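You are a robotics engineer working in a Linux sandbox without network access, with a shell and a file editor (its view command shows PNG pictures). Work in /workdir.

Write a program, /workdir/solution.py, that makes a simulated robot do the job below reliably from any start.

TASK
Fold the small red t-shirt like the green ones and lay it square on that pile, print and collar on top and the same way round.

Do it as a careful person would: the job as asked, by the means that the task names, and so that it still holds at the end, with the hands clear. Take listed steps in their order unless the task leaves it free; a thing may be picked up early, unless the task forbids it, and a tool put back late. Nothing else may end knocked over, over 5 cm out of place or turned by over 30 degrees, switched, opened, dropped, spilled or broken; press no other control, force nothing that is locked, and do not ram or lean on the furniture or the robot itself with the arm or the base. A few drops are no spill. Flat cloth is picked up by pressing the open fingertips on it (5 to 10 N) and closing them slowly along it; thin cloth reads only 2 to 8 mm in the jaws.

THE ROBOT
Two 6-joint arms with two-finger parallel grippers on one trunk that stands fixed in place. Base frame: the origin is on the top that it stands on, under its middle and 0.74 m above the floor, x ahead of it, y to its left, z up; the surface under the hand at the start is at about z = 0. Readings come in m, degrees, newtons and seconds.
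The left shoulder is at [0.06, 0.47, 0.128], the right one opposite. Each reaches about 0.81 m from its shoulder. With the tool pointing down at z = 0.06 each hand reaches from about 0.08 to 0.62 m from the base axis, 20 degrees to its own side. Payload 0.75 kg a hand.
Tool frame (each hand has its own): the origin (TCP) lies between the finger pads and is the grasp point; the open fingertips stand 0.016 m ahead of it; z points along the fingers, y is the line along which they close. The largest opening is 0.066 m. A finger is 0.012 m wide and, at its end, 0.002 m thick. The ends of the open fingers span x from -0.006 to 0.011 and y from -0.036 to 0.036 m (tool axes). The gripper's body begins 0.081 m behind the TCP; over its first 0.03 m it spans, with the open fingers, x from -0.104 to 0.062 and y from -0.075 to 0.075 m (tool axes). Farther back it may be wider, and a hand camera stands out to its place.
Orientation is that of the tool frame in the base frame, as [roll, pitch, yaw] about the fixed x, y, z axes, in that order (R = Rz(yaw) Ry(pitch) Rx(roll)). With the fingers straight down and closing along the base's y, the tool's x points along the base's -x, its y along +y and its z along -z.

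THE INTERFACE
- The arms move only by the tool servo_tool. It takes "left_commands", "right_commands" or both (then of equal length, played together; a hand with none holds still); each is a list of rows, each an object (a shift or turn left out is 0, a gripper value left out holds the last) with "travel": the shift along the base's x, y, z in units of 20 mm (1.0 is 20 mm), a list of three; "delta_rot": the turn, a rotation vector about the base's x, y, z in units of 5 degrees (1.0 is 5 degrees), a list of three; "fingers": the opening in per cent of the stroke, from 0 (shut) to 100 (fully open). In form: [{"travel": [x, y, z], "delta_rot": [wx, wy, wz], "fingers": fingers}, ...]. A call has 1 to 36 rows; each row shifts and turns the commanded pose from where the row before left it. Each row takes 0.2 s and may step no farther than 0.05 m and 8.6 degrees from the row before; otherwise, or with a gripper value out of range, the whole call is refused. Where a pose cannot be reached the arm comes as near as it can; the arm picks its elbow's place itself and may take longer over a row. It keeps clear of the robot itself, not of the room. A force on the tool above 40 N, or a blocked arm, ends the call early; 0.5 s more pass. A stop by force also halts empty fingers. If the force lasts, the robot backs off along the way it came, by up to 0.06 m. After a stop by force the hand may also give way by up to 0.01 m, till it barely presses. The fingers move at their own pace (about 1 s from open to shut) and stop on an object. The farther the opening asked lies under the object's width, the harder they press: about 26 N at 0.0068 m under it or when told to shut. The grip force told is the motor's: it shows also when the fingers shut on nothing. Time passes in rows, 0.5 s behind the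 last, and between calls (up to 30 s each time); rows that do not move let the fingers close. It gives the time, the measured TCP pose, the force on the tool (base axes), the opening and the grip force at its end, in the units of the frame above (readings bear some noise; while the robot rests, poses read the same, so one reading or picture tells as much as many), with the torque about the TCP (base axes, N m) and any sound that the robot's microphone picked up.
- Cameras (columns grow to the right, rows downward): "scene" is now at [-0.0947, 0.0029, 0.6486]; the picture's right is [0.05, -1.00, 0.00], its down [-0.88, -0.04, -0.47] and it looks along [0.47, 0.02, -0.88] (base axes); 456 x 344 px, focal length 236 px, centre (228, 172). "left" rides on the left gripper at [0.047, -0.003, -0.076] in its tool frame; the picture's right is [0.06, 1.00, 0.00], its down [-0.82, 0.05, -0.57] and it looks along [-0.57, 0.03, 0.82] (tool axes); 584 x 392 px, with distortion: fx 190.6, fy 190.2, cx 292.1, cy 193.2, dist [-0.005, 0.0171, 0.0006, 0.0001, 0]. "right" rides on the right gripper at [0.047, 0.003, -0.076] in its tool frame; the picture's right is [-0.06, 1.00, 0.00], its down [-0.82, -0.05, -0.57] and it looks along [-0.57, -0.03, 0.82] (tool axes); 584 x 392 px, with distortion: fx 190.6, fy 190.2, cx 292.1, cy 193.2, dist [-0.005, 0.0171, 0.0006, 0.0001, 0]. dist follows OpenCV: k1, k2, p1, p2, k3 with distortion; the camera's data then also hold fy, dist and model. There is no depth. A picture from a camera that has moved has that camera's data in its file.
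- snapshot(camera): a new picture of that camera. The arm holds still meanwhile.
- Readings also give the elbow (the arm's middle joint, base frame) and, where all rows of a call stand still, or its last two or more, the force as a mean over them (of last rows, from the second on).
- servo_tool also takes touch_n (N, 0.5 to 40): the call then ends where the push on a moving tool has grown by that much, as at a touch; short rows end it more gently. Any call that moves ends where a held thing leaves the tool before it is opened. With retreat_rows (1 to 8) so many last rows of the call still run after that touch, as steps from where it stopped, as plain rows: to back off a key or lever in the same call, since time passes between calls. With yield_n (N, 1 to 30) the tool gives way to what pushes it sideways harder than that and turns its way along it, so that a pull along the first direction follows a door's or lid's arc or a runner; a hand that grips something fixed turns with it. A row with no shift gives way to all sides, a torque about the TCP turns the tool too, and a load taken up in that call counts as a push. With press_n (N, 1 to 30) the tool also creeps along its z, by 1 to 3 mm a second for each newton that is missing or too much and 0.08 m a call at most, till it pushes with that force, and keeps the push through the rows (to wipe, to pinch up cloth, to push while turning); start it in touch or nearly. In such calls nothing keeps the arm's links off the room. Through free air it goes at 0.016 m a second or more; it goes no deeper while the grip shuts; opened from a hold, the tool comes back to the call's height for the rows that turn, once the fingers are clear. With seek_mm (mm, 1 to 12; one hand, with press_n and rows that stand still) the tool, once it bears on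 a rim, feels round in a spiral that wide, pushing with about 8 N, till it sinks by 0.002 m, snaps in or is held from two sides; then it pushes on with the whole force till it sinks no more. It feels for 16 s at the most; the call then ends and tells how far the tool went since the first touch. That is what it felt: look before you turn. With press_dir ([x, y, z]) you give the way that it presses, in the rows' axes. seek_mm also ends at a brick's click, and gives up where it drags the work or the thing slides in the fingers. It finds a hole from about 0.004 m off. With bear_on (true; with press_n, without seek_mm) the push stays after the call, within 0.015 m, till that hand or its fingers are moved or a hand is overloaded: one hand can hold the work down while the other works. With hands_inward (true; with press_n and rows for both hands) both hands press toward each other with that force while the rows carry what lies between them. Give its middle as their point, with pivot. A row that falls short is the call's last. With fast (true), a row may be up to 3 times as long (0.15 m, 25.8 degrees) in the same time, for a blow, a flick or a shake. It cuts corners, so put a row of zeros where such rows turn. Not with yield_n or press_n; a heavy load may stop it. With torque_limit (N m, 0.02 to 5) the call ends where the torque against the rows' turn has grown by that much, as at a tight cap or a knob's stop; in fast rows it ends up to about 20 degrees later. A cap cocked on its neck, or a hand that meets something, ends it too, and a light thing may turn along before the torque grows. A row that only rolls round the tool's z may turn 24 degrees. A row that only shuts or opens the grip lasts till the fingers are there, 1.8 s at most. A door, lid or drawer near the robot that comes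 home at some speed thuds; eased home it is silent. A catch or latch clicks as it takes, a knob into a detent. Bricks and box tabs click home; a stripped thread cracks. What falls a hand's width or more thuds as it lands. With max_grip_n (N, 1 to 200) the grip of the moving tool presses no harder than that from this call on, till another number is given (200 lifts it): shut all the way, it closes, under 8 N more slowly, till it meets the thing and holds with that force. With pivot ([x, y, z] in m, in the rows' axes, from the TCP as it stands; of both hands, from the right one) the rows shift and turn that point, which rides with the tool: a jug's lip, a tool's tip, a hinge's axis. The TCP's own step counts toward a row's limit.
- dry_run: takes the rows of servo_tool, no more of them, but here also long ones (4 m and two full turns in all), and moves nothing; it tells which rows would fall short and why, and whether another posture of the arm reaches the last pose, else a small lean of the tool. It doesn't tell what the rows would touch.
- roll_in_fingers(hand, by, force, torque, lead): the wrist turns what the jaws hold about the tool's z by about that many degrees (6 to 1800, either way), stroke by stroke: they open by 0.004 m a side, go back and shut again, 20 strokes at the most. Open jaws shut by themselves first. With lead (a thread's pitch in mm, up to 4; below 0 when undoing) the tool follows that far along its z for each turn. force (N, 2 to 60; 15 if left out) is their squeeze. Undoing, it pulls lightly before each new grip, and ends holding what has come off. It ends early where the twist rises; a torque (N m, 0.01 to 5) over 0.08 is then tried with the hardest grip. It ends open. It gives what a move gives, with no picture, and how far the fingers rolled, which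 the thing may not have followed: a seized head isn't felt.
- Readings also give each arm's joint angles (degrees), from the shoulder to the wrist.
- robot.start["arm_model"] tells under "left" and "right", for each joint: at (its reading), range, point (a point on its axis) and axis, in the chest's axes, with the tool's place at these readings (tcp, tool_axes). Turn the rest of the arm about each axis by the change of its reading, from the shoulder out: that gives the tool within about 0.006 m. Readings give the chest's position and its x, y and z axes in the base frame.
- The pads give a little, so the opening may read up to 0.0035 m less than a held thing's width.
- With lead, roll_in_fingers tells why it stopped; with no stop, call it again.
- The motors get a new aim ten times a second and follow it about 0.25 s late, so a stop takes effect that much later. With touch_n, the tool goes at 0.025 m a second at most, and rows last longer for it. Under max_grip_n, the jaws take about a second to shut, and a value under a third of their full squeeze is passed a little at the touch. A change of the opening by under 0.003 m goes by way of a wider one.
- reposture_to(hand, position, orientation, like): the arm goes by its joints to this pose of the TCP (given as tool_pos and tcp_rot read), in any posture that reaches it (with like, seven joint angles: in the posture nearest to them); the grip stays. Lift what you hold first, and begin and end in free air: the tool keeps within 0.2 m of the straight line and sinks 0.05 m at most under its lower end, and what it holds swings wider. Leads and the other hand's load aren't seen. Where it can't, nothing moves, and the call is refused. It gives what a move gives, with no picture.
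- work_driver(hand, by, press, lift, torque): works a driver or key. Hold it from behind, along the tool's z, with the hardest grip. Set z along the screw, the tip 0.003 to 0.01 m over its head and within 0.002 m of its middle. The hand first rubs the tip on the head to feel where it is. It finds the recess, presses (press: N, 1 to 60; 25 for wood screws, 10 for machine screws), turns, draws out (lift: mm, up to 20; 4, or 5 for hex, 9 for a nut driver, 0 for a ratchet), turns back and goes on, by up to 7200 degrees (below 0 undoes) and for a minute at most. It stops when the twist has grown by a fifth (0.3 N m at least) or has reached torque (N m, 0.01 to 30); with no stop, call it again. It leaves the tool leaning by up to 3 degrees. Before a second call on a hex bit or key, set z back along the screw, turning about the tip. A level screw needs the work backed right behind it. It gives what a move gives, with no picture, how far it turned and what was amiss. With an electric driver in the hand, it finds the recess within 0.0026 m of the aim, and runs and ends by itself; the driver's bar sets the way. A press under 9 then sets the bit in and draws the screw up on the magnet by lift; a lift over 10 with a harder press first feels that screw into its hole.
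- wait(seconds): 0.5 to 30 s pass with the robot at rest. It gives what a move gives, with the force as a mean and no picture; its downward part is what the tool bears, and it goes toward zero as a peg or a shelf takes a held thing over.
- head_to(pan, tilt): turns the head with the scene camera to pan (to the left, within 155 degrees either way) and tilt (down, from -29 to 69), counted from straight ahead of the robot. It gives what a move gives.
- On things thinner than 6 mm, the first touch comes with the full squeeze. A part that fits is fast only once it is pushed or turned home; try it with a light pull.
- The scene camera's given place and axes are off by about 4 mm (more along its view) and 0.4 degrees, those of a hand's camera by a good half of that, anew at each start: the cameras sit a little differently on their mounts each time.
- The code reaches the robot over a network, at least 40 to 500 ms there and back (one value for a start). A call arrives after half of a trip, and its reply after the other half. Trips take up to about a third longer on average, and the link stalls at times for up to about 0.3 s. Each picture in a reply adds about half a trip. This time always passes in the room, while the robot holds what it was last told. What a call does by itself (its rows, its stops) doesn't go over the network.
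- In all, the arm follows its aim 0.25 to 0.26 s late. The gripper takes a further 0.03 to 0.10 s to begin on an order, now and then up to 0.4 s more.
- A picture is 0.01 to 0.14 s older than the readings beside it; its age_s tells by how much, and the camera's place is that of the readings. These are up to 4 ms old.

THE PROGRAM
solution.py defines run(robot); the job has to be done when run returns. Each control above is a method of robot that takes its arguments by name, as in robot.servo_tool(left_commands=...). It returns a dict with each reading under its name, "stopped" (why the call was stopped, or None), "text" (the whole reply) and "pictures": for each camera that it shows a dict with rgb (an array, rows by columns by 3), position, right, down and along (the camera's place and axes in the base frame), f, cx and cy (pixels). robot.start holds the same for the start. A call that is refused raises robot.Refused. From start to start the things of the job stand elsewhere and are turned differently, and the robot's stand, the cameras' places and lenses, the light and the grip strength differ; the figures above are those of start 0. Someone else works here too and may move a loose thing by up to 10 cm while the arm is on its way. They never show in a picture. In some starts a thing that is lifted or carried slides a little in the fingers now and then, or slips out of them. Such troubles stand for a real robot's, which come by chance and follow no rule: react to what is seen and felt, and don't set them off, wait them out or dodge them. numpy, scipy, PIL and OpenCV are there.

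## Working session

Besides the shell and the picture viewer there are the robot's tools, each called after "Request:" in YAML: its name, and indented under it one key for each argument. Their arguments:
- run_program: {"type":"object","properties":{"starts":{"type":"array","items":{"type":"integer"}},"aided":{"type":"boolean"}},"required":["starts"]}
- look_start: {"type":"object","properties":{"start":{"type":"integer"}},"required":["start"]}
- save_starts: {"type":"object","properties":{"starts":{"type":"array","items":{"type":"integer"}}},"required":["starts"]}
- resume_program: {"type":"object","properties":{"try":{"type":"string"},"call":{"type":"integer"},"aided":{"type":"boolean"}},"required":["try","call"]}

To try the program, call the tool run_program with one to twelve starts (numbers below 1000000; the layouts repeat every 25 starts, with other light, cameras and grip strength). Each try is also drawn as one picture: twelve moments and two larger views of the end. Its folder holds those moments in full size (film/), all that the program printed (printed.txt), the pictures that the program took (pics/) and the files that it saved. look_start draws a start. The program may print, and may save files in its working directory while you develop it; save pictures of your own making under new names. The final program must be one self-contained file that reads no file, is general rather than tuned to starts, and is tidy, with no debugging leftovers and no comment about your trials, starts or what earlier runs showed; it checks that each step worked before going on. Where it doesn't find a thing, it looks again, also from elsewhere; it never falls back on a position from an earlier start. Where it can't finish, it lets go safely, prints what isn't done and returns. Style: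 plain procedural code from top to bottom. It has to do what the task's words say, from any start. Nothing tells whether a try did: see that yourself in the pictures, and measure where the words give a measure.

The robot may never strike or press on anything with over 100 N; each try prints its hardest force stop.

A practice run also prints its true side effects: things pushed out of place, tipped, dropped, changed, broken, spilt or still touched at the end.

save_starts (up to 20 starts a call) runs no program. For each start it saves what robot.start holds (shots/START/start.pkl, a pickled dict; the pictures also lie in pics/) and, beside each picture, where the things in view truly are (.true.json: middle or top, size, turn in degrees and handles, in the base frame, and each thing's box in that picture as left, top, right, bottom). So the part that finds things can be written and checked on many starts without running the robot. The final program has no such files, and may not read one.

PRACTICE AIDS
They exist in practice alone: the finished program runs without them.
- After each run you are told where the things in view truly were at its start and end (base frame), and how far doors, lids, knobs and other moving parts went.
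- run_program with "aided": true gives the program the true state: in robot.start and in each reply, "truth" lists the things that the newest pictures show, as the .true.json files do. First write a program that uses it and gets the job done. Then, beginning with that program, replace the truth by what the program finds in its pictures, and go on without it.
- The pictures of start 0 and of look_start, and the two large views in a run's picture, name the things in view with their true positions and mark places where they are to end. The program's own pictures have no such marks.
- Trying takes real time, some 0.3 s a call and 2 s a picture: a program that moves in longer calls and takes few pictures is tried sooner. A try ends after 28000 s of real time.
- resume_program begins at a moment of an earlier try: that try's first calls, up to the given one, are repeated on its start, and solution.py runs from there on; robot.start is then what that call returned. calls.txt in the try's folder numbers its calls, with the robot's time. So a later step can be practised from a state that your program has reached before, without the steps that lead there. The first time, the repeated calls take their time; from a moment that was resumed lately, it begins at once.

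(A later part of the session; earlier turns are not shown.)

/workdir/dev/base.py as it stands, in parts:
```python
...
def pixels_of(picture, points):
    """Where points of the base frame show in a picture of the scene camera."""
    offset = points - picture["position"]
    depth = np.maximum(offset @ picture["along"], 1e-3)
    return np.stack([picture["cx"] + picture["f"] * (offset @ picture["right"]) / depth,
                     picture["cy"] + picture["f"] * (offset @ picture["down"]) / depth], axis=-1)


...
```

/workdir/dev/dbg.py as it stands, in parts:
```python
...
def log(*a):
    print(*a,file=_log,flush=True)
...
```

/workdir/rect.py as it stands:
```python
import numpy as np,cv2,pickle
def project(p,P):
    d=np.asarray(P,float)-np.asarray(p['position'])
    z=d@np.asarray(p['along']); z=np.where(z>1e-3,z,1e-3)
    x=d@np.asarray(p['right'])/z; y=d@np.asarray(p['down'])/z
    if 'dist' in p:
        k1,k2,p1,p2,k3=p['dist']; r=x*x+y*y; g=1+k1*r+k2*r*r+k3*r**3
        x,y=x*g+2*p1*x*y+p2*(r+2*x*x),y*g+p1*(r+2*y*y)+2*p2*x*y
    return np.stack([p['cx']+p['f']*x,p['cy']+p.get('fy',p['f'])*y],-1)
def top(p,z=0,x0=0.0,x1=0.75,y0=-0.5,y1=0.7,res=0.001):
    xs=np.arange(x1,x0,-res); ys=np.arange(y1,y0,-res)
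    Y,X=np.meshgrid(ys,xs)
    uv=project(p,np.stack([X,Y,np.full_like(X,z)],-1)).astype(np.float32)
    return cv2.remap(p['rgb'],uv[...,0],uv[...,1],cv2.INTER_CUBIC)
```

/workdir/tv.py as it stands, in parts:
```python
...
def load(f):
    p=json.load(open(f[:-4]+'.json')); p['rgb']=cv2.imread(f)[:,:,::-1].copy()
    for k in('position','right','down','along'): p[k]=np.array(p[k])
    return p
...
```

```bash
cd /workdir && for k in 0 1 2 3 4 5 6 7 8 9 10 11; do echo "== $k $(grep -E "^(sideways|PINCH|HELD)" runs/007_start$k/log.txt | sed -E 's/([0-9]\.[0-9])[0-9]{6,}/\1/g' | tr '\n' ' ')"; done; python3 rv.py 6 007 0:p3,p4,p5,p-3,p-2,p-1 5:p3,p4,p5,p-3,p-2,p-1 6:p3,p4,p5,p-3,p-2,p-1 3:p3,p4,p5,p-3,p-2,p-1 11:p3,p4,p5,p-3,p-2,p-1 box=0.05,0.68,-0.3,0.72,0.004
```

```text
== 0 sideways 1 [-0.061  0.104  1.312] 0.057 PINCH [2.0, 2.4] HELD True [2.0, 2.4] PINCH [3.1, 2.7] HELD True [2.7, 2.4] PINCH [5.1, 2.0] HELD False [0.0, 2.0] PINCH [5.8] 
== 1 sideways -1 [-0.049 -0.055 -1.53 ] 0.03 PINCH [2.5, 2.7] HELD True [2.3, 2.5] PINCH [2.5, 2.5] HELD True [2.3, 2.3] PINCH [0.0, 2.3] PINCH [4.8, 4.2] HELD False [4.0, 4.2] PINCH [6.8] 
== 2 sideways -1 [-0.048 -0.048 -1.696] 0.029 PINCH [2.3, 2.7] HELD True [2.3, 2.7] PINCH [2.0, 2.0] HELD True [2.0, 2.0] PINCH [0.0, 2.0] PINCH [0.0, 2.3] PINCH [0.0, 2.0] 
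== 3 sideways 1 [-0.085 -0.04   1.731] 0.035 PINCH [2.4, 3.8] HELD True [2.1, 3.2] PINCH [2.1, 2.1] HELD True [2.1, 2.1] PINCH [6.3, 3.2] HELD True [4.6, 2.8] PINCH [7.7] 
== 4 sideways 1 [-0.093 -0.057  1.53 ] 0.029 PINCH [0.0, 3.7] PINCH [1.9, 3.0] HELD True [1.9, 2.6] 
== 5 sideways 1 [-0.071  0.008  1.906] 0.062 PINCH [1.6, 4.3] HELD True [1.6, 2.4] PINCH [3.0, 3.0] HELD True [2.7, 2.4] PINCH [3.0, 1.9] HELD True [3.0, 1.9] 
== 6 sideways 1 [-0.085  0.093  1.469] 0.052 PINCH [2.4, 2.7] HELD True [2.2, 2.5] PINCH [0.0, 2.2] PINCH [0.0, 2.2] PINCH [2.9, 2.5] HELD True [2.8, 2.4] PINCH [2.1, 1.7] HELD True [2.1, 1.5] 
== 7 sideways 1 [-0.11  -0.065  1.565] 0.032 
== 8 sideways -1 [-0.081 -0.074 -1.941] 0.057 PINCH [1.3, 2.5] HELD False [0.0, 2.5] PINCH [2.5, 2.2] HELD True [2.5, 2.2] PINCH [2.2, 2.2] HELD False [2.2, 1.8] PINCH [7.3] 
== 9 sideways -1 [-0.009 -0.032 -1.635] 0.03 
== 10 sideways -1 [-0.011 -0.058 -1.871] 0.03 PINCH [0.0, 2.5] PINCH [2.3, 2.3] HELD False [2.3, 2.1] PINCH [2.1, 2.1] HELD True [1.9, 2.1] PINCH [0.0, 4.2] 
== 11 sideways -1 [-0.11  -0.05  -1.504] 0.06 PINCH [2.4, 2.2] HELD True [2.2, 2.2] PINCH [2.4, 2.2] HELD True [2.4, 2.2] PINCH [4.8, 4.4] HELD True [2.8, 4.0] PINCH [8.0] 
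```

View /workdir/pics/m.png

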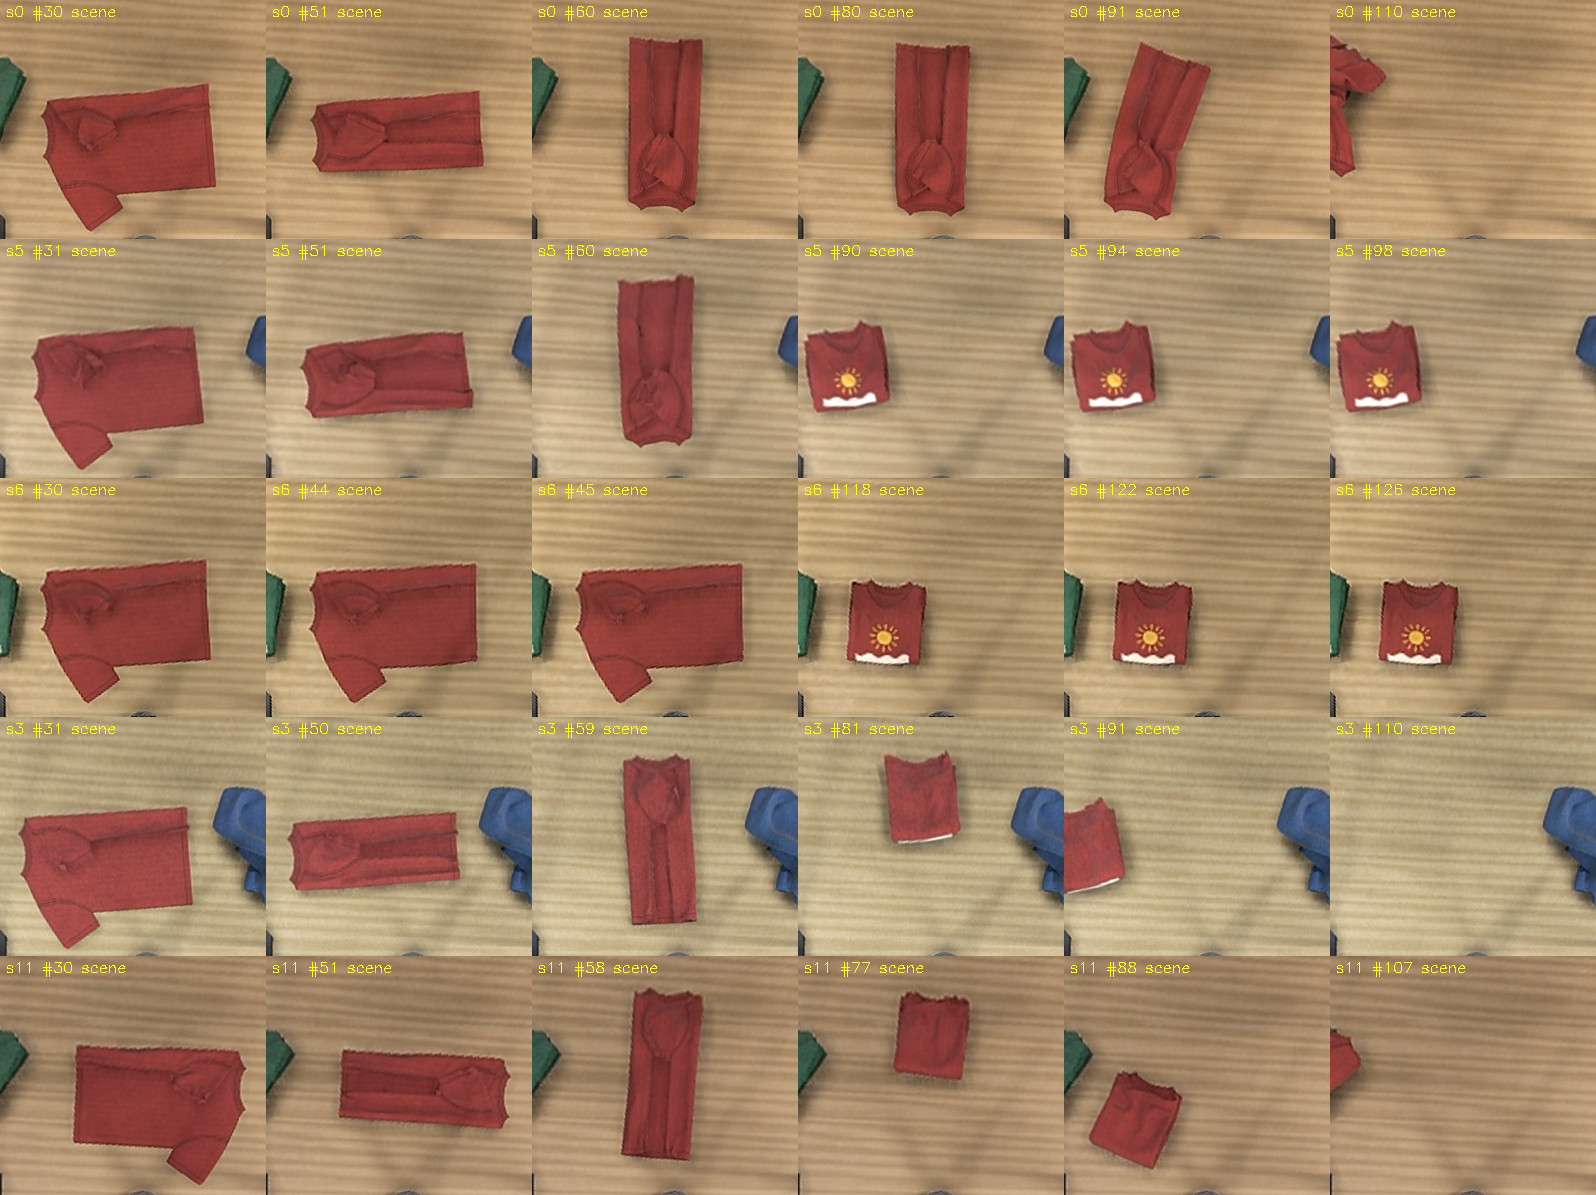

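```bash
cd /workdir && grep hand_error runs/007_start5/log.txt | tail -2; grep hand_error runs/007_start6/log.txt | tail -2; for k in 3 11; do sed -n '/^PINCH \[[0-9.]*\]/,$p' runs/007_start$k/log.txt | grep snapshot | cut -d' ' -f1,5 | tr '\n' ' '; echo; done; sed -n '/^PILE/,$p' runs/007_start6/log.txt | cut -c1-150 | head -24; python3 rv.py 4 007 box=0,0.6,0,0.8,0 5:-1 6:-1 3:-1 11:-1 crop=40,240,110,260 3:101,104,107,110 11:98,101,104,107
```

```text
hand_error left [-50.1 -10.6  -6.8] [ 2.5 -2.  -6.1] 0.3
hand_error left [-50.5 -13.6  -8.7] [ 2.8 -2.2 -4.5] 0.33
hand_error left [-50.    1.8  -9.9] [ 3.1 -3.1 -4. ] 0.42
hand_error left [-50.3   0.8 -11. ] [ 3.1 -3.  -3.4] 0.42
#100 scene #101 left #103 scene #104 left #106 scene #107 left #110 scene #112 left 
#97 scene #98 left #100 scene #101 left #103 scene #104 left #107 scene #109 left 
PILE [0.313 0.426] ang -4.5 {'height': 0.022, 'length': 0.208, 'width': 0.174, 'top': 0.042}
#108 servo_tool t=173.9 real=1053 | l n=16 tip [416 107 128] lag [-3  5 -2] F [-2.1, 2.7, -1.5] w 65.7
#109 snapshot t=None real=1054 left
#110 servo_tool t=178.3 real=1058 | l n=17 tip [378 420 295] lag [-2  0 -5] F [1.6, -0.8, -1.4] w 65.7 | r n=17 tip [ 383 -417  309] lag [3 3 9] F [1.
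#111 servo_tool t=182.9 real=1062 | l n=19 tip [477  41  37] lag [-4  3  2] F [0.6, -0.2, 0.6] w 65.7
#112 servo_tool t=184.4 real=1074 | l n=4 tip [480  39   8] lag [-2  1 10] F [-1.1, 0.5, 10.3] w 65.7
#113 servo_tool t=185.5 real=1085 | l n=1 tip [480  39   8] lag [-2  2  6] F [-1.1, 2.2, 8.7] w 65.7
#114 servo_tool t=188.2 real=1110 | l n=10 tip [296 148   6] lag [5 1 4] F [5.0, -4.9, 7.4] w 65.7
#115 snapshot t=None real=1112 scene
#116 servo_tool t=189.7 real=1120 | l n=2 tip [286 155  31] lag [-5  8 -9] F [0.7, -1.0, -3.2] w 65.7
#117 servo_tool t=192.9 real=1122 | l n=11 tip [378 421 303] lag [-2  1  3] F [-3.8, -0.5, -3.7] w 65.7 | r n=11 tip [ 382 -417  309] lag [2 3 9] F [2
#118 snapshot t=None real=1123 scene
PACK [0.295 0.147] ang -5.2 {'height': 0.01, 'length': 0.207, 'width': 0.192}
#119 servo_tool t=196.1 real=1125 | l n=10 tip [302 233  71] lag [-1  4  6] F [1.4, 0.2, 1.5] w 43.7
#120 snapshot t=None real=1126 left
hand_error left [-50.    1.8  -9.9] [ 3.1 -3.1 -4. ] 0.42
#121 servo_tool t=199.4 real=1128 | l n=10 tip [379 422 300] lag [-1  2  0] F [-3.2, 0.4, -2.5] w 43.7 | r n=10 tip [ 382 -417  309] lag [2 3 9] F [1.
#122 snapshot t=None real=1130 scene
PACK [0.295 0.146] ang -5.0 {'height': 0.01, 'length': 0.207, 'width': 0.192}
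#123 servo_tool t=202.7 real=1132 | l n=10 tip [301 232  72] lag [-1  3  7] F [0.6, -0.3, 2.5] w 43.7
#124 snapshot t=None real=1133 left
hand_error left [-50.3   0.8 -11. ] [ 3.1 -3.  -3.4] 0.42
#125 servo_tool t=205.8 real=1135 | l n=10 tip [377 420 300] lag [-3  0  0] F [-3.5, 1.0, -3.0] w 43.7 | r n=10 tip [ 381 -420  300] lag [1 0 0] F [4.
#126 snapshot t=None real=1136 scene
```

View /workdir/pics/m.png

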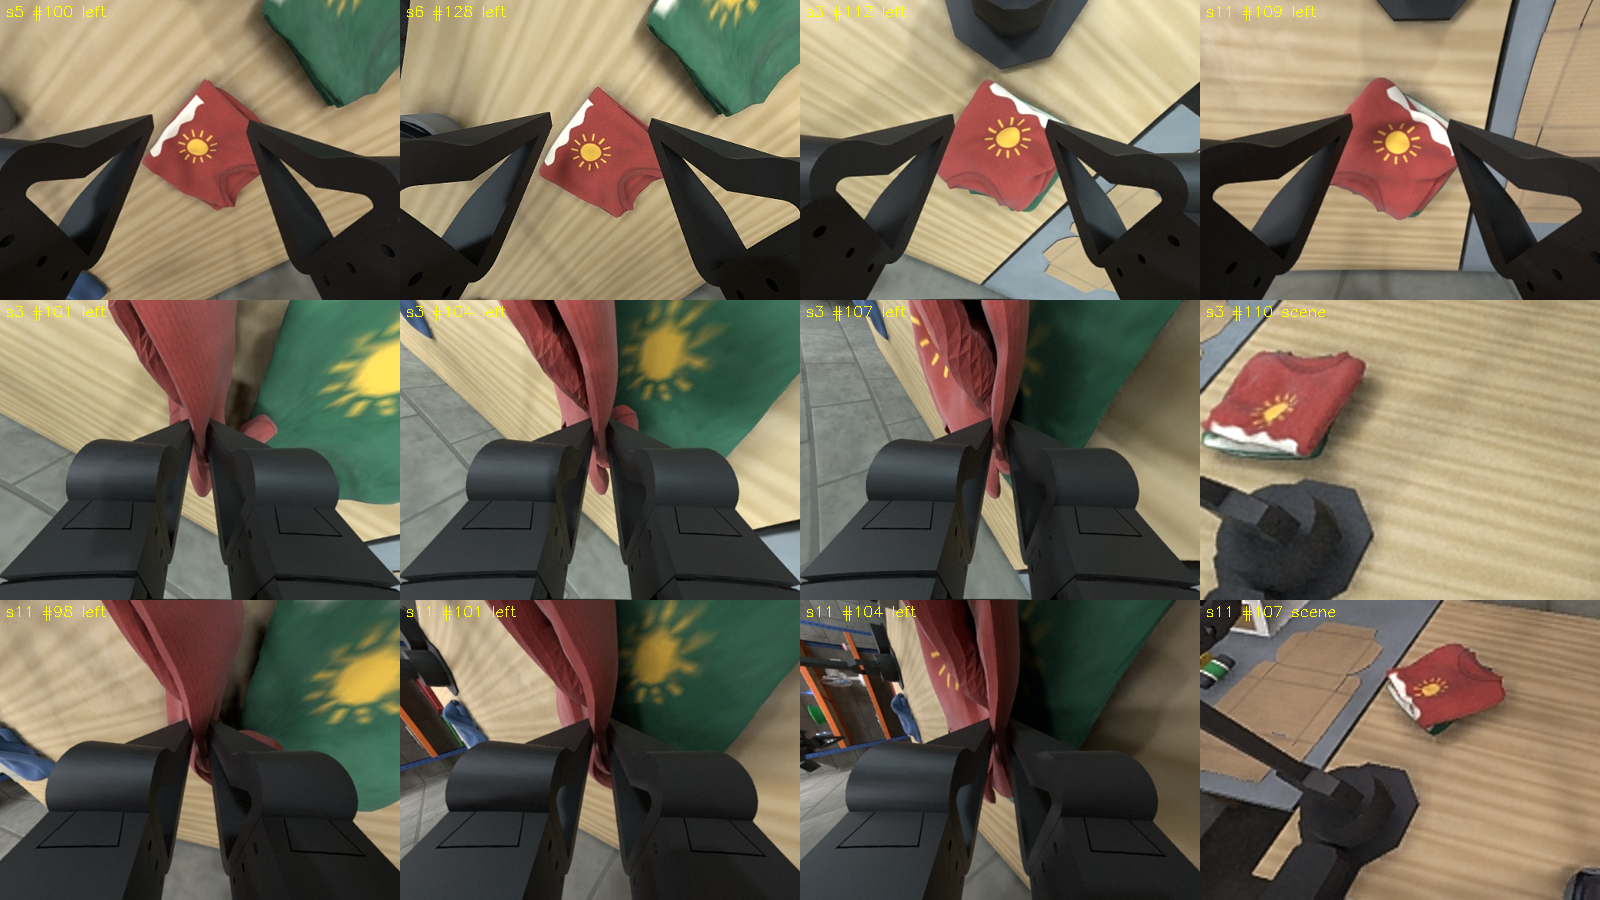

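```bash
cd /workdir && cat zv.py; for k in 2 0 10; do echo == $k; tac runs/007_start$k/log.txt | awk '1' | tac | sed -n '/^STRIP/,$p' | sed -n '/hand_error/,/PINCH/p' | head -14 | cut -c1-190; done; tail -12 runs/007_start4/log.txt | head -1;  grep -B3 Traceback runs/007_start4/log.txt | cut -c1-250;  grep -B3 Traceback runs/007_start10/log.txt | cut -c1-250; sed -n 3,14p runs/007_start9/log.txt | cut -c1-300; sed -n 3,14p runs/007_start7/log.txt | cut -c1-300
```

```text
# zoom on fingertips: zv.py cols run start:calls
import sys,pickle,cv2,numpy as np
n=int(sys.argv[1]); run=sys.argv[2]; ims=[]; W=1600//n
for a in sys.argv[3:]:
    if a.startswith('run='): run=a[4:]; continue
    s,cs=a.split(':'); R=pickle.load(open(f'runs/{run}_start{s}/rec.pkl','rb'))
    for c in cs.split(','):
        for r in R:
            if r[0]==int(c):
                i=cv2.resize(r[2]['rgb'][85:235,192:392,::-1],(W,W*3//4),interpolation=cv2.INTER_CUBIC)
                i=(255*(i/255)**0.75).astype(np.uint8)
                cv2.putText(i,f's{s} #{r[0]} {r[1]}',(5,16),0,0.5,(255,0,0),1); ims.append(i)
while len(ims)%n: ims.append(ims[0]*0)
cv2.imwrite('/workdir/pics/m.png',np.vstack([np.hstack(ims[i:i+n]) for i in range(0,len(ims),n)]))
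== 2
hand_error left [-0.6 -3.1 -1.3] [ 4.3 -0.9 -1.5] 0.96
#60 snapshot t=None real=509 right
hand_error right [-3.1  1.4 -3.5] [-4.4  0.8 -0.5] 0.99
#61 servo_tool t=91.1 real=512 | l n=6 tip [142 103  32] lag [-1  0 34] F [-0.1, -0.2, 0.2] w 35.5 | r n=6 tip [156 -38  28] lag [-3  2 30] F [-0.3, 0.1, 1.2] w 35.1
#62 servo_tool t=91.9 real=521 | l n=1 tip [142 103  28] lag [-2  1 35] F [0.8, -0.1, 0.5] w 35.5 | r n=1 tip [157 -37  23] lag [-2  2 29] F [1.5, 0.5, 1.1] w 35.1
#63 servo_tool t=92.7 real=531 | l n=1 tip [142 102  22] lag [-1  0 34] F [0.8, 0.4, 0.2] w 35.5 | r n=1 tip [157 -37  19] lag [-2  2 30] F [0.8, -0.7, 2.1] w 35.1
#64 servo_tool t=93.5 real=541 | l n=1 tip [142 103  17] lag [-1  0 35] F [-0.2, 0.2, 0.2] w 35.5 | r n=1 tip [157 -37  16] lag [-2  2 30] F [1.0, 0.3, 1.1] w 35.1
#65 servo_tool t=94.2 real=550 | l n=1 tip [143 103  13] lag [ 0  1 36] F [-0.4, -0.1, 0.5] w 35.5 | r n=1 tip [158 -37  11] lag [-2  3 30] F [0.1, -0.2, 1.5] w 35.1
#66 snapshot t=None real=552 left
#67 snapshot t=None real=555 right
#68 servo_tool t=98.3 real=606 | l n=10 tip [146 105  12] lag [ 3  2 34] F [0.3, 1.1, 4.3] w 0.0 | r n=10 tip [158 -40   9] lag [-2  0 28] F [-0.9, -0.6, 3.2] w 2.0
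#69 snapshot t=None real=609 left
#70 snapshot t=None real=611 right
PINCH [0.0, 2.0]
== 0
hand_error left [-1.4 -5.2  9. ] [ 3.2 -1.2 -2. ] 0.92
#63 snapshot t=None real=547 right
hand_error right [ 1.9 -6.  -6. ] [-3.9  0.6  0.1] 1.0
#64 servo_tool t=98.3 real=561 | l n=6 tip [148 113   6] lag [-2  0  8] F [-1.5, 1.3, 5.4] w 35.0 | r n=6 tip [140 -24  13] lag [ 0  0 15] F [0.9, -1.5, 4.4] w 35.0
#65 servo_tool t=99.2 real=571 | l n=1 tip [148 112   6] lag [-2 -1  9] F [-1.1, 1.7, 7.6] w 35.0 | r n=1 tip [140 -24  13] lag [ 0  1 17] F [1.3, -1.1, 5.0] w 35.0
#66 servo_tool t=100.0 real=580 | l n=1 tip [148 112   6] lag [-2 -1  9] F [-2.8, 2.8, 8.7] w 35.0 | r n=1 tip [140 -23  13] lag [ 0  1 18] F [-0.9, -4.4, 9.0] w 35.0
#67 snapshot t=None real=583 left
#68 snapshot t=None real=586 right
#69 servo_tool t=108.0 real=692 | l n=10 tip [153 113   7] lag [ 3  0 10] F [0.8, 1.9, 10.5] w 5.1 | r n=10 tip [145 -22  13] lag [ 5  2 18] F [2.1, -2.3, 8.1] w 2.0
#70 snapshot t=None real=696 left
#71 snapshot t=None real=700 right
PINCH [5.1000000000000005, 2.0]
hand_error left [-8.5  2.1  1. ] [-3.9 -0.5 -2.5] 0.81
#94 servo_tool t=145.3 real=863 | l n=6 tip [354 227   1] lag [0 1 3] F [-4.3, 4.2, 15.5] w 44.2
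== 10
hand_error left [9.  7.8 4.9] [1.5 5.  4.8] 0.91
#78 snapshot t=None real=855 right
hand_error right [ 4.6 -6.3 -0.9] [-4.5  3.9 -1.6] 0.96
#79 servo_tool t=149.1 real=860 | l n=6 tip [142  70  20] lag [ 3  2 22] F [-0.9, 0.1, 1.3] w 35.3 | r n=6 tip [164 -51  16] lag [ 1  3 18] F [0.3, -0.3, -0.1] w 35.0
#80 servo_tool t=150.3 real=873 | l n=1 tip [141  70  16] lag [ 3  2 22] F [-1.2, -0.3, -0.3] w 35.3 | r n=1 tip [164 -50  10] lag [ 1  4 17] F [-0.5, -0.7, 1.4] w 35.0
#81 servo_tool t=151.6 real=887 | l n=1 tip [140  70  10] lag [ 2  2 22] F [-1.5, -0.2, 0.7] w 35.3 | r n=1 tip [164 -52   5] lag [ 1  3 17] F [-0.4, 0.2, 1.8] w 35.0
#82 servo_tool t=152.8 real=901 | l n=1 tip [140  70   7] lag [ 1  3 24] F [-0.5, -0.6, 0.5] w 35.3 | r n=1 tip [164 -50   5] lag [ 1  5 21] F [-0.7, -2.2, 8.2] w 35.0
#83 servo_tool t=153.9 real=914 | l n=1 tip [140  71   4] lag [ 2  3 26] F [-1.2, 2.3, 6.1] w 35.3 | r n=1 tip [164 -50   5] lag [ 1  4 19] F [0.1, 1.4, 8.1] w 34.8
#84 snapshot t=None real=920 left
#85 snapshot t=None real=926 right
#86 servo_tool t=163.9 real=1018 | l n=10 tip [145  69   5] lag [ 7  1 27] F [1.4, 2.8, 7.2] w 0.0 | r n=10 tip [164 -52   5] lag [ 1  2 20] F [-1.2, -2.1, 7.8] w 4.2
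#87 snapshot t=None real=1024 left
#88 snapshot t=None real=1032 right
PINCH [0.0, 4.2]
    done = fold_side(robot, patch, shirt, side, 0.188, bias)
#45 snapshot t=None real=483 scene
track [0. 0. 0.] [ 0.015 -0.003  0.006] 204 1.0
#46 servo_tool t=74.6 real=485 | l n=10 tip [252 229  90] lag [148  39  25] F [2.0, 1.1, -2.0] w 35.2 | r n=10 tip [ 318 -107   95] lag [130  -7  30] F [-0.2, 0.4, -3.1] w 34.8
Traceback (most recent call last):
#91 snapshot t=None real=1099 scene
STRIP [0.355 0.028] ang 6.0 {'length': 0.439, 'width': 0.193}
#92 servo_tool t=178.4 real=1102 | l n=15 tip [175 116 158] lag [30 41 93] F [-0.2, -1.0, 1.2] w 34.8 | r n=15 tip [182 -91 151] lag [ 19 -29  86] F [-0.4, 0.2, 1.8] w 35.2
Traceback (most recent call last):
#1 servo_tool t=2.5 real=2 | l n=9 tip [381 419 299] lag [ 1 -1 -1] F [0.1, 0.2, -1.6] w 65.9 | r n=9 tip [ 381 -419  299] lag [ 1  1 -1] F [-1.0, -0.1, -2.4] w 65.9
#2 head_to t=4.3 real=4
#3 snapshot t=None real=5 scene
sideways -1 [-0.009 -0.032 -1.635] 0.03
#4 servo_tool t=9.7 real=11 | l n=19 tip [152  75  41] lag [1 2 6] F [0.5, 0.6, 1.6] w 8.9 | r n=19 tip [ 467 -204   40] lag [ 0 -1  5] F [-0.3, -0.8, 1.8] w 8.5
#5 servo_tool t=11.4 real=19 | l n=4 tip [152  73   5] lag [1 0 7] F [-0.5, 0.4, 4.2] w 8.9 | r n=4 tip [ 467 -205    4] lag [ 0 -1  6] F [-0.4, -0.2, 5.4] w 8.5
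#6 servo_tool t=14.4 real=106 | l n=17 tip [299 148   3] lag [-183   70    5] F [3.7, -2.6, 1.4] w 7.0 | r n=17 tip [ 317 -278    5] lag [139 -51   7] F [-1.3, -1.8, 1.1] w 8.1 stops so far: 1, the hardest at 40 N stopped in row 11 (left hand): the force on the tool passed its limit at 40 N (the rea
#7 snapshot t=None real=112 scene
#8 servo_tool t=16.3 real=124 | l n=2 tip [294 151  32] lag [-5  3 -8] F [0.0, 0.4, -2.6] w 7.4 | r n=2 tip [ 317 -280   33] lag [ 0 -1 -7] F [-0.4, -0.1, -3.0] w 7.4 stops so far: 1, the hardest at 40 N
#9 servo_tool t=20.4 real=128 | l n=16 tip [377 416 301] lag [-3 -4  1] F [-3.3, 0.6, -2.4] w 7.4 | r n=16 tip [ 384 -417  297] lag [ 4  3 -3] F [-3.5, -0.6, -3.6] w 7.4 stops so far: 1, the hardest at 40 N
#10 snapshot t=None real=129 scene
FLAT [ 0.302 -0.09 ] ang -43.5 {'height': 0.002, 'length': 0.429, 'half_width': 0.162, 'span': 0.495, 'cuff': 0.326, 'asymmetry': 0.001}
#1 servo_tool t=4.2 real=4 | l n=17 tip [378 422 299] lag [-2  2 -1] F [-2.5, 0.7, -2.4] w 66.0 | r n=17 tip [ 379 -417  305] lag [-1  3  5] F [-3.1, -0.7, -3.2] w 66.0
#2 head_to t=5.7 real=5
#3 snapshot t=None real=7 scene
sideways 1 [-0.11  -0.065  1.565] 0.032
#4 servo_tool t=11.1 real=12 | l n=19 tip [554 300  36] lag [-3  2  1] F [0.2, -1.2, 1.9] w 8.3 | r n=19 tip [261  -1  45] lag [ 0 -2 10] F [-0.2, 0.2, 0.5] w 7.2
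#5 servo_tool t=12.8 real=22 | l n=4 tip [558 298   4] lag [1 0 6] F [-1.6, 0.9, 9.1] w 8.3 | r n=4 tip [261   0   6] lag [ 0 -1  8] F [-0.6, -0.5, 2.9] w 7.0
#6 servo_tool t=13.9 real=37 | l n=1 tip [558 298   4] lag [1 0 3] F [-1.5, 0.9, 9.5] w 8.1 | r n=1 tip [262   0   6] lag [ 0  0 10] F [0.5, -0.5, 4.9] w 7.0
#7 servo_tool t=15.0 real=52 | l n=1 tip [557 298   4] lag [0 0 0] F [0.5, -0.1, 6.5] w 7.8 | r n=1 tip [262   0   6] lag [ 0  0 10] F [-0.5, -0.4, 6.4] w 7.0
#8 servo_tool t=20.0 real=124 | l n=20 tip [177 223   5] lag [-2  8  0] F [-0.4, 2.2, 0.6] w 8.1 | r n=20 tip [477 -92   5] lag [-5 -2  9] F [-4.5, -4.6, 4.7] w 7.2
#9 snapshot t=None real=129 scene
#10 servo_tool t=21.9 real=140 | l n=2 tip [177 221  36] lag [-2  6 -4] F [0.5, 0.3, -2.4] w 8.3 | r n=2 tip [477 -93  27] lag [ -5  -4 -13] F [0.8, -0.2, -2.3] w 7.2
#11 servo_tool t=26.6 real=144 | l n=19 tip [378 419 298] lag [-2 -1 -2] F [-3.0, 0.0, -2.1] w 8.3 | r n=19 tip [ 382 -420  300] lag [2 0 0] F [0.8, 1.0, -0.9] w 7.2
```

```bash
cd /workdir && python3 -c "
import pickle,numpy as np
for k,cs in ((2,[57,60,66]),(0,[63,67]),(10,[78,84,91]),(4,[40,44,45]),(6,[]),(1,[])):
    R=pickle.load(open(f'runs/007_start{k}/rec.pkl','rb'))
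    for r in R:
        if r[0] in cs: print(k,r[0],r[3]['left_joint angles'],r[3]['right_joint angles'],r[3]['left_tcp_rot'],r[3]['right_tcp_rot'])
"; grep -E "^#(55|56|58) " runs/007_start2/log.txt | cut -c1-200; grep -E "^#(59|61) " runs/007_start0/log.txt | cut -c1-200; grep -E "^#(38|41|42|43) " runs/007_start4/log.txt | cut -c1-200;  for k in 1 8 10; do grep -B1 "HELD False" runs/007_start$k/log.txt | cut -c1-250; done; head -c 600 runs/007_start4/calls.txt
```

```text
2 57 [8.4, -3.2, 0.0, 77.0, 0.8, 107.1, 8.3] [8.2, -4.3, 0.0, 77.5, 0.9, 107.0, 8.2] [-179.4, -1.0, 179.7] [179.2, -0.2, -179.8]
2 60 [75.2, -7.5, 0.0, 136.6, 13.0, 16.1, -25.1] [73.7, 3.3, 0.0, 122.4, 22.8, 21.5, -40.7] [174.7, 35.1, 89.4] [-174.8, 34.9, -82.9]
2 66 [74.7, 1.7, 0.0, 142.5, 114.1, 4.7, -126.2] [72.8, 11.8, 0.0, 128.1, 74.1, 9.6, -93.7] [175.0, 37.7, 90.1] [-173.8, 38.0, -82.2]
0 63 [71.6, -8.7, 0.0, 137.5, 26.8, 18.5, -44.8] [78.4, 3.7, 0.0, 122.9, 9.0, 18.4, -20.1] [174.7, 35.1, 84.9] [-174.8, 34.9, -87.6]
0 67 [70.4, 2.6, 0.0, 144.7, 119.4, 11.3, -137.6] [78.8, 12.5, 0.0, 127.2, 64.0, 2.3, -75.0] [175.5, 39.2, 86.9] [-173.1, 38.9, -87.0]
10 78 [78.2, -3.3, 0.0, 131.6, -3.0, 16.3, -4.1] [70.3, 0.3, 0.0, 126.6, 29.5, 21.1, -53.0] [174.2, 35.1, 93.3] [-172.4, 35.1, -79.0]
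10 84 [79.5, 7.6, 0.0, 135.4, -71.2, 1.8, 60.3] [71.8, 11.3, 0.0, 132.4, 110.9, 9.2, -135.8] [170.5, 35.4, 87.2] [-168.1, 38.9, -76.2]
10 91 [27.7, -17.4, 0.0, 100.3, -168.3, -90.8, 175.2] [26.3, -14.9, 0.0, 97.8, 10.2, 92.3, -6.9] [-168.8, 7.2, 147.4] [170.5, 6.1, -146.5]
4 40 [54.2, -2.2, 0.0, 151.4, 26.6, -17.5, -79.3] [61.9, 22.1, 0.0, 111.1, -59.9, 33.1, 19.4] [136.7, 20.8, 67.0] [-141.4, 8.4, -86.6]
4 44 [58.1, -26.6, 0.0, 154.3, 123.3, -12.9, -175.6] [66.6, 9.3, 0.0, 112.4, -47.6, 43.9, 6.7] [137.4, 19.7, 67.1] [-141.5, 7.1, -86.5]
4 45 [58.1, -26.6, 0.0, 154.3, 123.3, -12.9, -175.6] [66.6, 9.3, 0.0, 112.4, -47.6, 43.9, 6.7] [137.4, 19.7, 67.1] [-141.5, 7.1, -86.5]
#55 servo_tool t=80.5 real=496 | l n=2 tip [539  45  27] lag [ -2   5 -13] F [-3.2, 1.4, -1.0] w 7.4 | r n=2 tip [159  36  25] lag [  0  -4 -15] F [0.0, -0.1, -2.6] w 7.0
#56 servo_tool t=85.0 real=500 | l n=19 tip [383 419 299] lag [ 3 -1 -1] F [-0.2, 0.1, -2.4] w 7.4 | r n=19 tip [ 380 -421  303] lag [ 0 -1  3] F [-3.1, 0.5, -3.0] w 7.0
#58 servo_tool t=89.4 real=506 | l n=18 tip [143 102  68] lag [1 3 3] F [-0.3, 0.4, 1.9] w 35.5 | r n=18 tip [154 -38  73] lag [-2  0  8] F [0.5, 1.1, 2.6] w 35.1
#59 servo_tool t=91.4 real=540 | l n=20 tip [378 419 300] lag [-2 -1  0] F [-3.8, 0.6, -3.4] w 7.1 | r n=20 tip [ 383 -418  295] lag [ 3  2 -5] F [0.9, 0.2, -2.6] w 7.1
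#61 servo_tool t=95.9 real=545 | l n=18 tip [146 111  70] lag [-2  3  5] F [0.4, -1.0, 1.3] w 35.0 | r n=18 tip [139 -33  68] lag [-3 -3  3] F [-0.1, 0.0, 1.9] w 35.0
#38 servo_tool t=67.4 real=432 | l n=14 tip [292 197  26] lag [0 1 3] F [1.7, -0.4, 2.3] w 1.9 | r n=14 tip [375 -96  12] lag [-1 -2 -5] F [2.3, 2.3, -1.2] w 2.6
#41 snapshot t=None real=448 right
#42 servo_tool t=71.0 real=479 | l n=7 tip [259 227  74] lag [-1  2  0] F [1.6, -2.7, -0.7] w 30.3 | r n=7 tip [ 339 -104   64] lag [ 0 -1 -8] F [2.0, 4.3, -2.4] w 29.6
#43 servo_tool t=72.2 real=481 | l n=18 tip [256 231  90] lag [-124 -189 -210] F [0.9, -0.4, -2.5] w 30.3 | r n=18 tip [ 337 -108   89] lag [ -43  312 -211] F [0.8, 0.3, -2.4] w 29.6
#87 servo_tool t=172.5 real=1117 | l n=21 tip [142 102   7] lag [-412  -30  -26] F [1.1, -1.4, -2.4] w 4.0 | r n=21 tip [151 -45  32] lag [-409  -35   -8] F [-0.4, 0.7, -1.3] w 4.2
HELD False [4.0, 4.2]
#22 servo_tool t=40.2 real=273 | l n=14 tip [459 142   8] lag [91  0 -9] F [-3.1, 2.2, 0.0] w 2.5 | r n=14 tip [ 525 -158   34] lag [256 -18  11] F [-5.7, -2.6, -0.9] w 0.0 stopped in row 4 (right hand): the held thing left the tool; the commanded po
HELD False [0.0, 2.5]
--
#73 servo_tool t=130.7 real=890 | l n=22 tip [129  84  11] lag [-426  -23  -25] F [-1.0, -1.3, 6.1] w 2.2 | r n=22 tip [161 -40  18] lag [-384  -25  -18] F [0.6, 2.3, -2.3] w 1.8
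HELD False [2.2, 1.8]
#38 servo_tool t=73.8 real=394 | l n=14 tip [399 112  11] lag [ 1  2 -2] F [2.6, -4.5, -1.8] w 2.1 | r n=14 tip [ 330 -183   51] lag [21 -4 34] F [3.4, 3.4, -0.9] w 2.3
HELD False [2.3, 2.1]
1 2.5 s servo_tool
2 3.9 s head_to
3 4.2 s snapshot
4 9.1 s servo_tool
5 11.2 s servo_tool
6 12.3 s servo_tool
7 16.9 s servo_tool
8 17.1 s snapshot
9 18.5 s servo_tool
10 23.1 s servo_tool
11 23.4 s snapshot
12 28.1 s servo_tool
13 28.5 s snapshot
14 28.9 s snapshot
15 31.2 s servo_tool
16 32.2 s servo_tool
17 32.5 s snapshot
18 32.9 s snapshot
19 40.7 s servo_tool
20 41.0 s snapshot
21 41.4 s snapshot
22 43.2 s servo_tool
23 47.8 s servo_tool
24 48.1 s snapshot
25 48.5 s snapshot
26 53.1 s servo_tool
27 53.4 s snapshot
28 53.9 s snapshot
29 56.0 s servo_tool
30 57.0 s servo_tool
31 58.1 s se
```

```bash
cd /workdir && python3 -c "
import pickle,numpy as np,cv2
R=pickle.load(open('runs/007_start2/rec.pkl','rb'))
d={r[0]:r for r in R}
a=[d[c][2]['rgb'][:,:,::-1] for c in (66,67)]
R=pickle.load(open('runs/007_start6/rec.pkl','rb'))
print([(r[0],r[1]) for r in R if 85<r[0]<108])
s=[r for r in R if r[1]=='scene' and 90<r[0]<105]
b=[cv2.resize(r[2]['rgb'][60:344,60:456,::-1],(584,419),interpolation=cv2.INTER_CUBIC) for r in s[-2:]]
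i=np.vstack([np.hstack(a),np.hstack(b)])
i=(255*(i/255)**0.55).astype(np.uint8)
cv2.imwrite('pics/m.png',cv2.resize(i,None,fx=1.3,fy=1.3,interpolation=cv2.INTER_CUBIC))
"
```

```text
[(87, 'scene'), (89, 'left'), (90, 'right'), (94, 'left'), (95, 'right'), (97, 'left'), (98, 'right'), (99, 'scene'), (101, 'scene'), (102, 'left'), (103, 'right'), (106, 'scene'), (107, 'scene')]
```

View /workdir/pics/m.png

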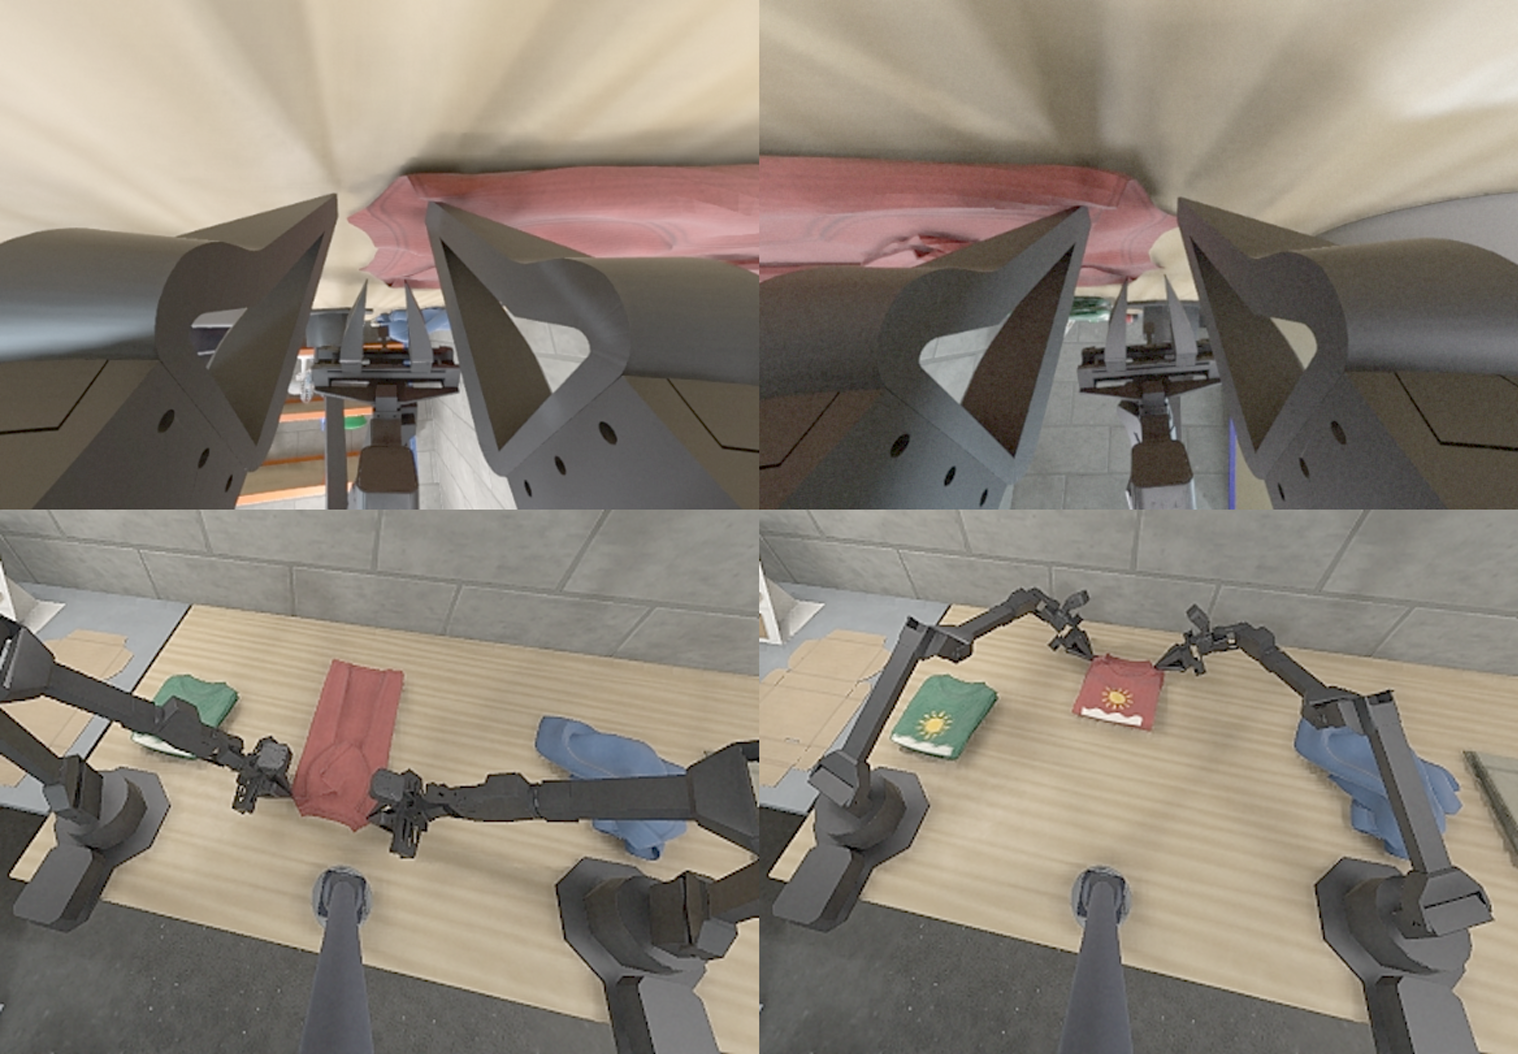

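```bash
cd /workdir && cat > t5.py <<'E'
import pickle,numpy as np,cv2,sys
sys.path.insert(0,'dev')
from base import *
ims=[]
for run,c,h in (('007_start6',101,'left'),('007_start6',115,'left'),('007_start7',9,'right')):
    R=pickle.load(open(f'runs/{run}/rec.pkl','rb')); r=[x for x in R if x[0]==c][0]
    p=r[2]; T=Rotation.from_euler('xyz',r[3][h+'_tcp_rot'],degrees=True); o=np.array(r[3][h+'_tool_pos'])
    S=5; i=cv2.resize((255*(p['rgb'][:,:,::-1]/255)**0.55).astype(np.uint8),None,fx=S,fy=S,interpolation=cv2.INTER_CUBIC)
    for x in (-0.14,-0.1,-0.06,0,0.06):
        for z in (0.016,-0.08,-0.12,-0.16,-0.2):
            q=pixels_of(p,o+T.apply([x,0,z]))*S
            cv2.circle(i,tuple(q.astype(int)),3,(0,255,255) if x!=-0.1 else (0,0,255),-1)
    q=(pixels_of(p,o+T.apply([-0.03,0,-0.1]))*S).astype(int)+300
    i=cv2.copyMakeBorder(i,300,300,300,300,0)
    ims.append(i[q[1]-260:q[1]+260,q[0]-260:q[0]+260]); print(r[3][h+'_tcp_rot'])
cv2.imwrite('pics/m.png',np.hstack(ims))
E
python3 t5.py; python3 -c "
import pickle
R=pickle.load(open('runs/006_start1/rec.pkl','rb'))
for r in R:
    if r[0] in (66,73,82,88,89,90): print(r[0],r[3]['left_joint angles'],r[3]['right_joint angles'],r[3]['left_tcp_rot'],r[3]['right_tcp_rot'])
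"
```

```text
[-155.1, 52.2, 101.9]
[-179.3, 1.0, 134.6]
[-168.5, 7.4, -75.5]
66 [74.2, -6.3, 0.0, 132.0, 10.3, 21.1, -25.2] [77.6, 8.2, 0.0, 115.6, 3.5, 24.1, -16.5] [173.4, 33.2, 87.2] [-173.2, 31.6, -86.8]
73 [72.8, 3.9, 0.0, 138.6, 77.3, 5.6, -94.6] [77.1, 13.8, 0.0, 123.0, 26.3, 6.7, -37.2] [172.8, 36.0, 85.7] [-174.6, 37.0, -89.1]
82 [73.1, -5.4, 0.0, 132.4, 7.5, 20.6, -26.2] [77.5, 7.9, 0.0, 115.5, -1.4, 23.6, -12.9] [170.6, 31.5, 84.3] [-170.4, 31.9, -85.8]
88 [73.2, 4.1, 0.0, 138.2, 69.8, 3.7, -87.5] [77.6, 14.8, 0.0, 122.2, -1.4, 4.3, -9.5] [170.6, 35.5, 85.1] [-171.3, 38.0, -88.6]
90 [70.8, 4.5, 0.0, 137.2, 66.4, 8.5, -83.7] [75.7, 15.0, 0.0, 121.5, 34.9, 6.7, -44.7] [175.3, 35.4, 87.8] [-176.0, 38.1, -91.6]
```

View /workdir/pics/m.png

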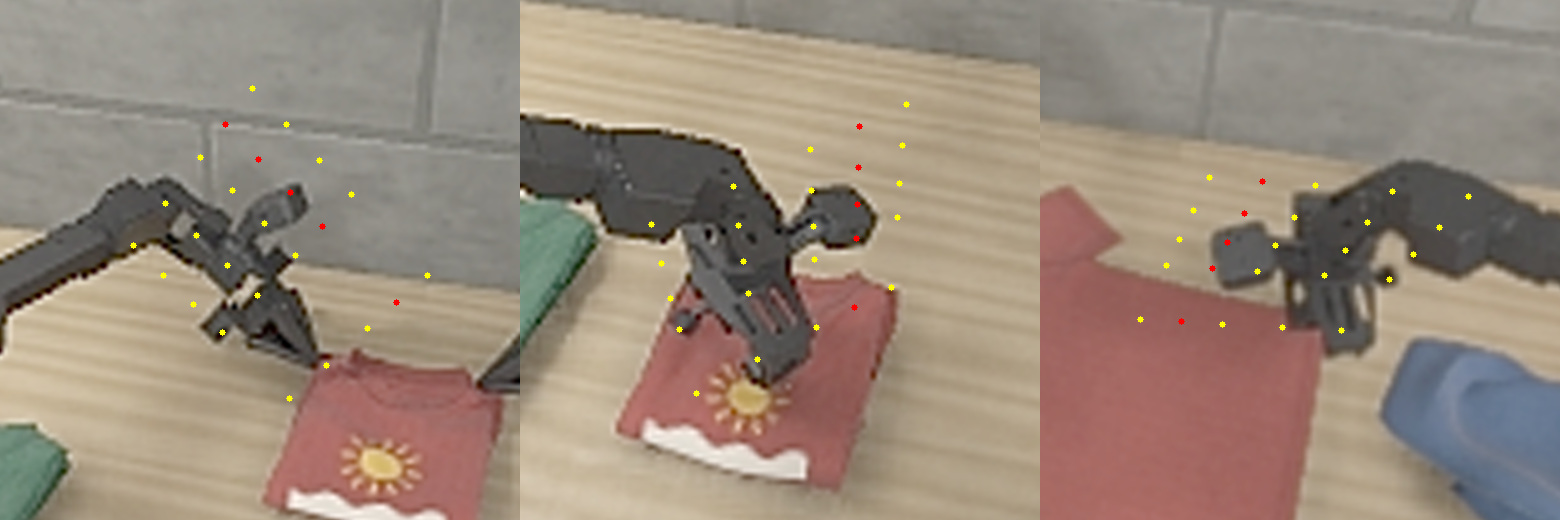

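```bash
cd /workdir && cat > pl.py <<'E'
# list all pinches of a run
import sys,re,glob
for d in sorted(glob.glob(f'runs/{sys.argv[1]}_start*'),key=lambda s:int(s.split('start')[-1])):
    L=open(d+'/log.txt').read().split('\n')
    for i,l in enumerate(L):
        if l.startswith('PINCH'):
            mv=[x for x in L[:i] if 'servo_tool' in x]
            he=[x for x in L[:i] if x.startswith('hand_error')][-2:]
            for part0,part1 in zip(mv[-2].split(' | ')[1:],mv[-1].split(' | ')[1:]):
                f=lambda p:[float(v) for v in re.findall(r'-?\d+\.?\d*',p.split(' stop')[0])]
                a,b=f(part0),f(part1); e=[x for x in he if x.split()[1][0]==part0[0]][-1]
                if len(sys.argv)>2 and b[10]>float(sys.argv[2]): continue
                print(d.split('start')[-1],mv[-1].split()[0],part0[0],'tip',*map(int,a[1:4]),'lagz',int(a[6]),'Fz',a[9],b[9],'err',*f(e)[:6],'W',b[10])
E
python3 pl.py 007 1.75; python3 zv.py 6 007 4:17,18,19,20,21,22 6:35,36,37,38,39,40 8:15,16,17,18,19,20 10:16,17,18,19,20,21,84,85,87,88
```

```text
1 #67 l tip 144 101 12 lagz 6 Fz 6.9 3.8 err -2.1 -0.2 3.1 2.7 -2.1 -2.4 W 0.0
2 #68 l tip 143 103 13 lagz 36 Fz 0.5 4.3 err -0.6 -3.1 -1.3 4.3 -0.9 -1.5 W 0.0
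2 #84 l tip 144 107 11 lagz 15 Fz 6.5 2.7 err -0.9 -3.2 -1.3 3.6 -0.7 -1.6 W 0.0
2 #99 l tip 137 99 11 lagz 25 Fz 6.2 7.2 err 0.1 -0.7 1.0 3.5 -0.3 -1.8 W 0.0
4 #19 l tip 563 190 7 lagz 5 Fz 10.7 7.1 err 3.4 2.8 -5.8 1.7 2.1 2.2 W 0.0
5 #20 l tip 563 181 5 lagz 7 Fz 6.8 7.5 err -11.0 -5.5 -4.4 -0.8 -0.4 -2.3 W 1.6
6 #39 l tip 105 130 4 lagz 7 Fz 10.0 4.0 err 7.3 0.2 -4.3 -0.6 1.0 -1.3 W 0.0
6 #56 l tip 103 130 5 lagz 5 Fz 7.0 1.0 err 6.9 -1.0 -5.1 -0.4 1.0 -1.1 W 0.0
6 #96 r tip 149 -25 7 lagz 18 Fz 6.5 8.7 err 7.2 10.9 -4.4 -3.7 0.1 0.9 W 1.7
8 #18 r tip 542 -151 10 lagz 7 Fz 10.1 9.0 err -6.0 16.9 -11.9 -3.0 0.3 -0.8 W 1.3
10 #20 r tip 574 -183 4 lagz 4 Fz 6.3 8.3 err 1.5 -2.8 1.1 0.0 4.7 0.8 W 0.0
10 #86 l tip 140 71 4 lagz 26 Fz 6.1 7.2 err 9.0 7.8 4.9 1.5 5.0 4.8 W 0.0
```

```bash
cd /workdir && python3 zv.py 6 007 4:17,20 5:18,21 6:37,40,54,57 8:17,20 10:19,22 1:65,68 2:82,85,97,100 10:84,87 6:95,98 0:67,70 0:68,71 6:94,97 5:68,69,70,71,72,73
```

```text
(no output)
```

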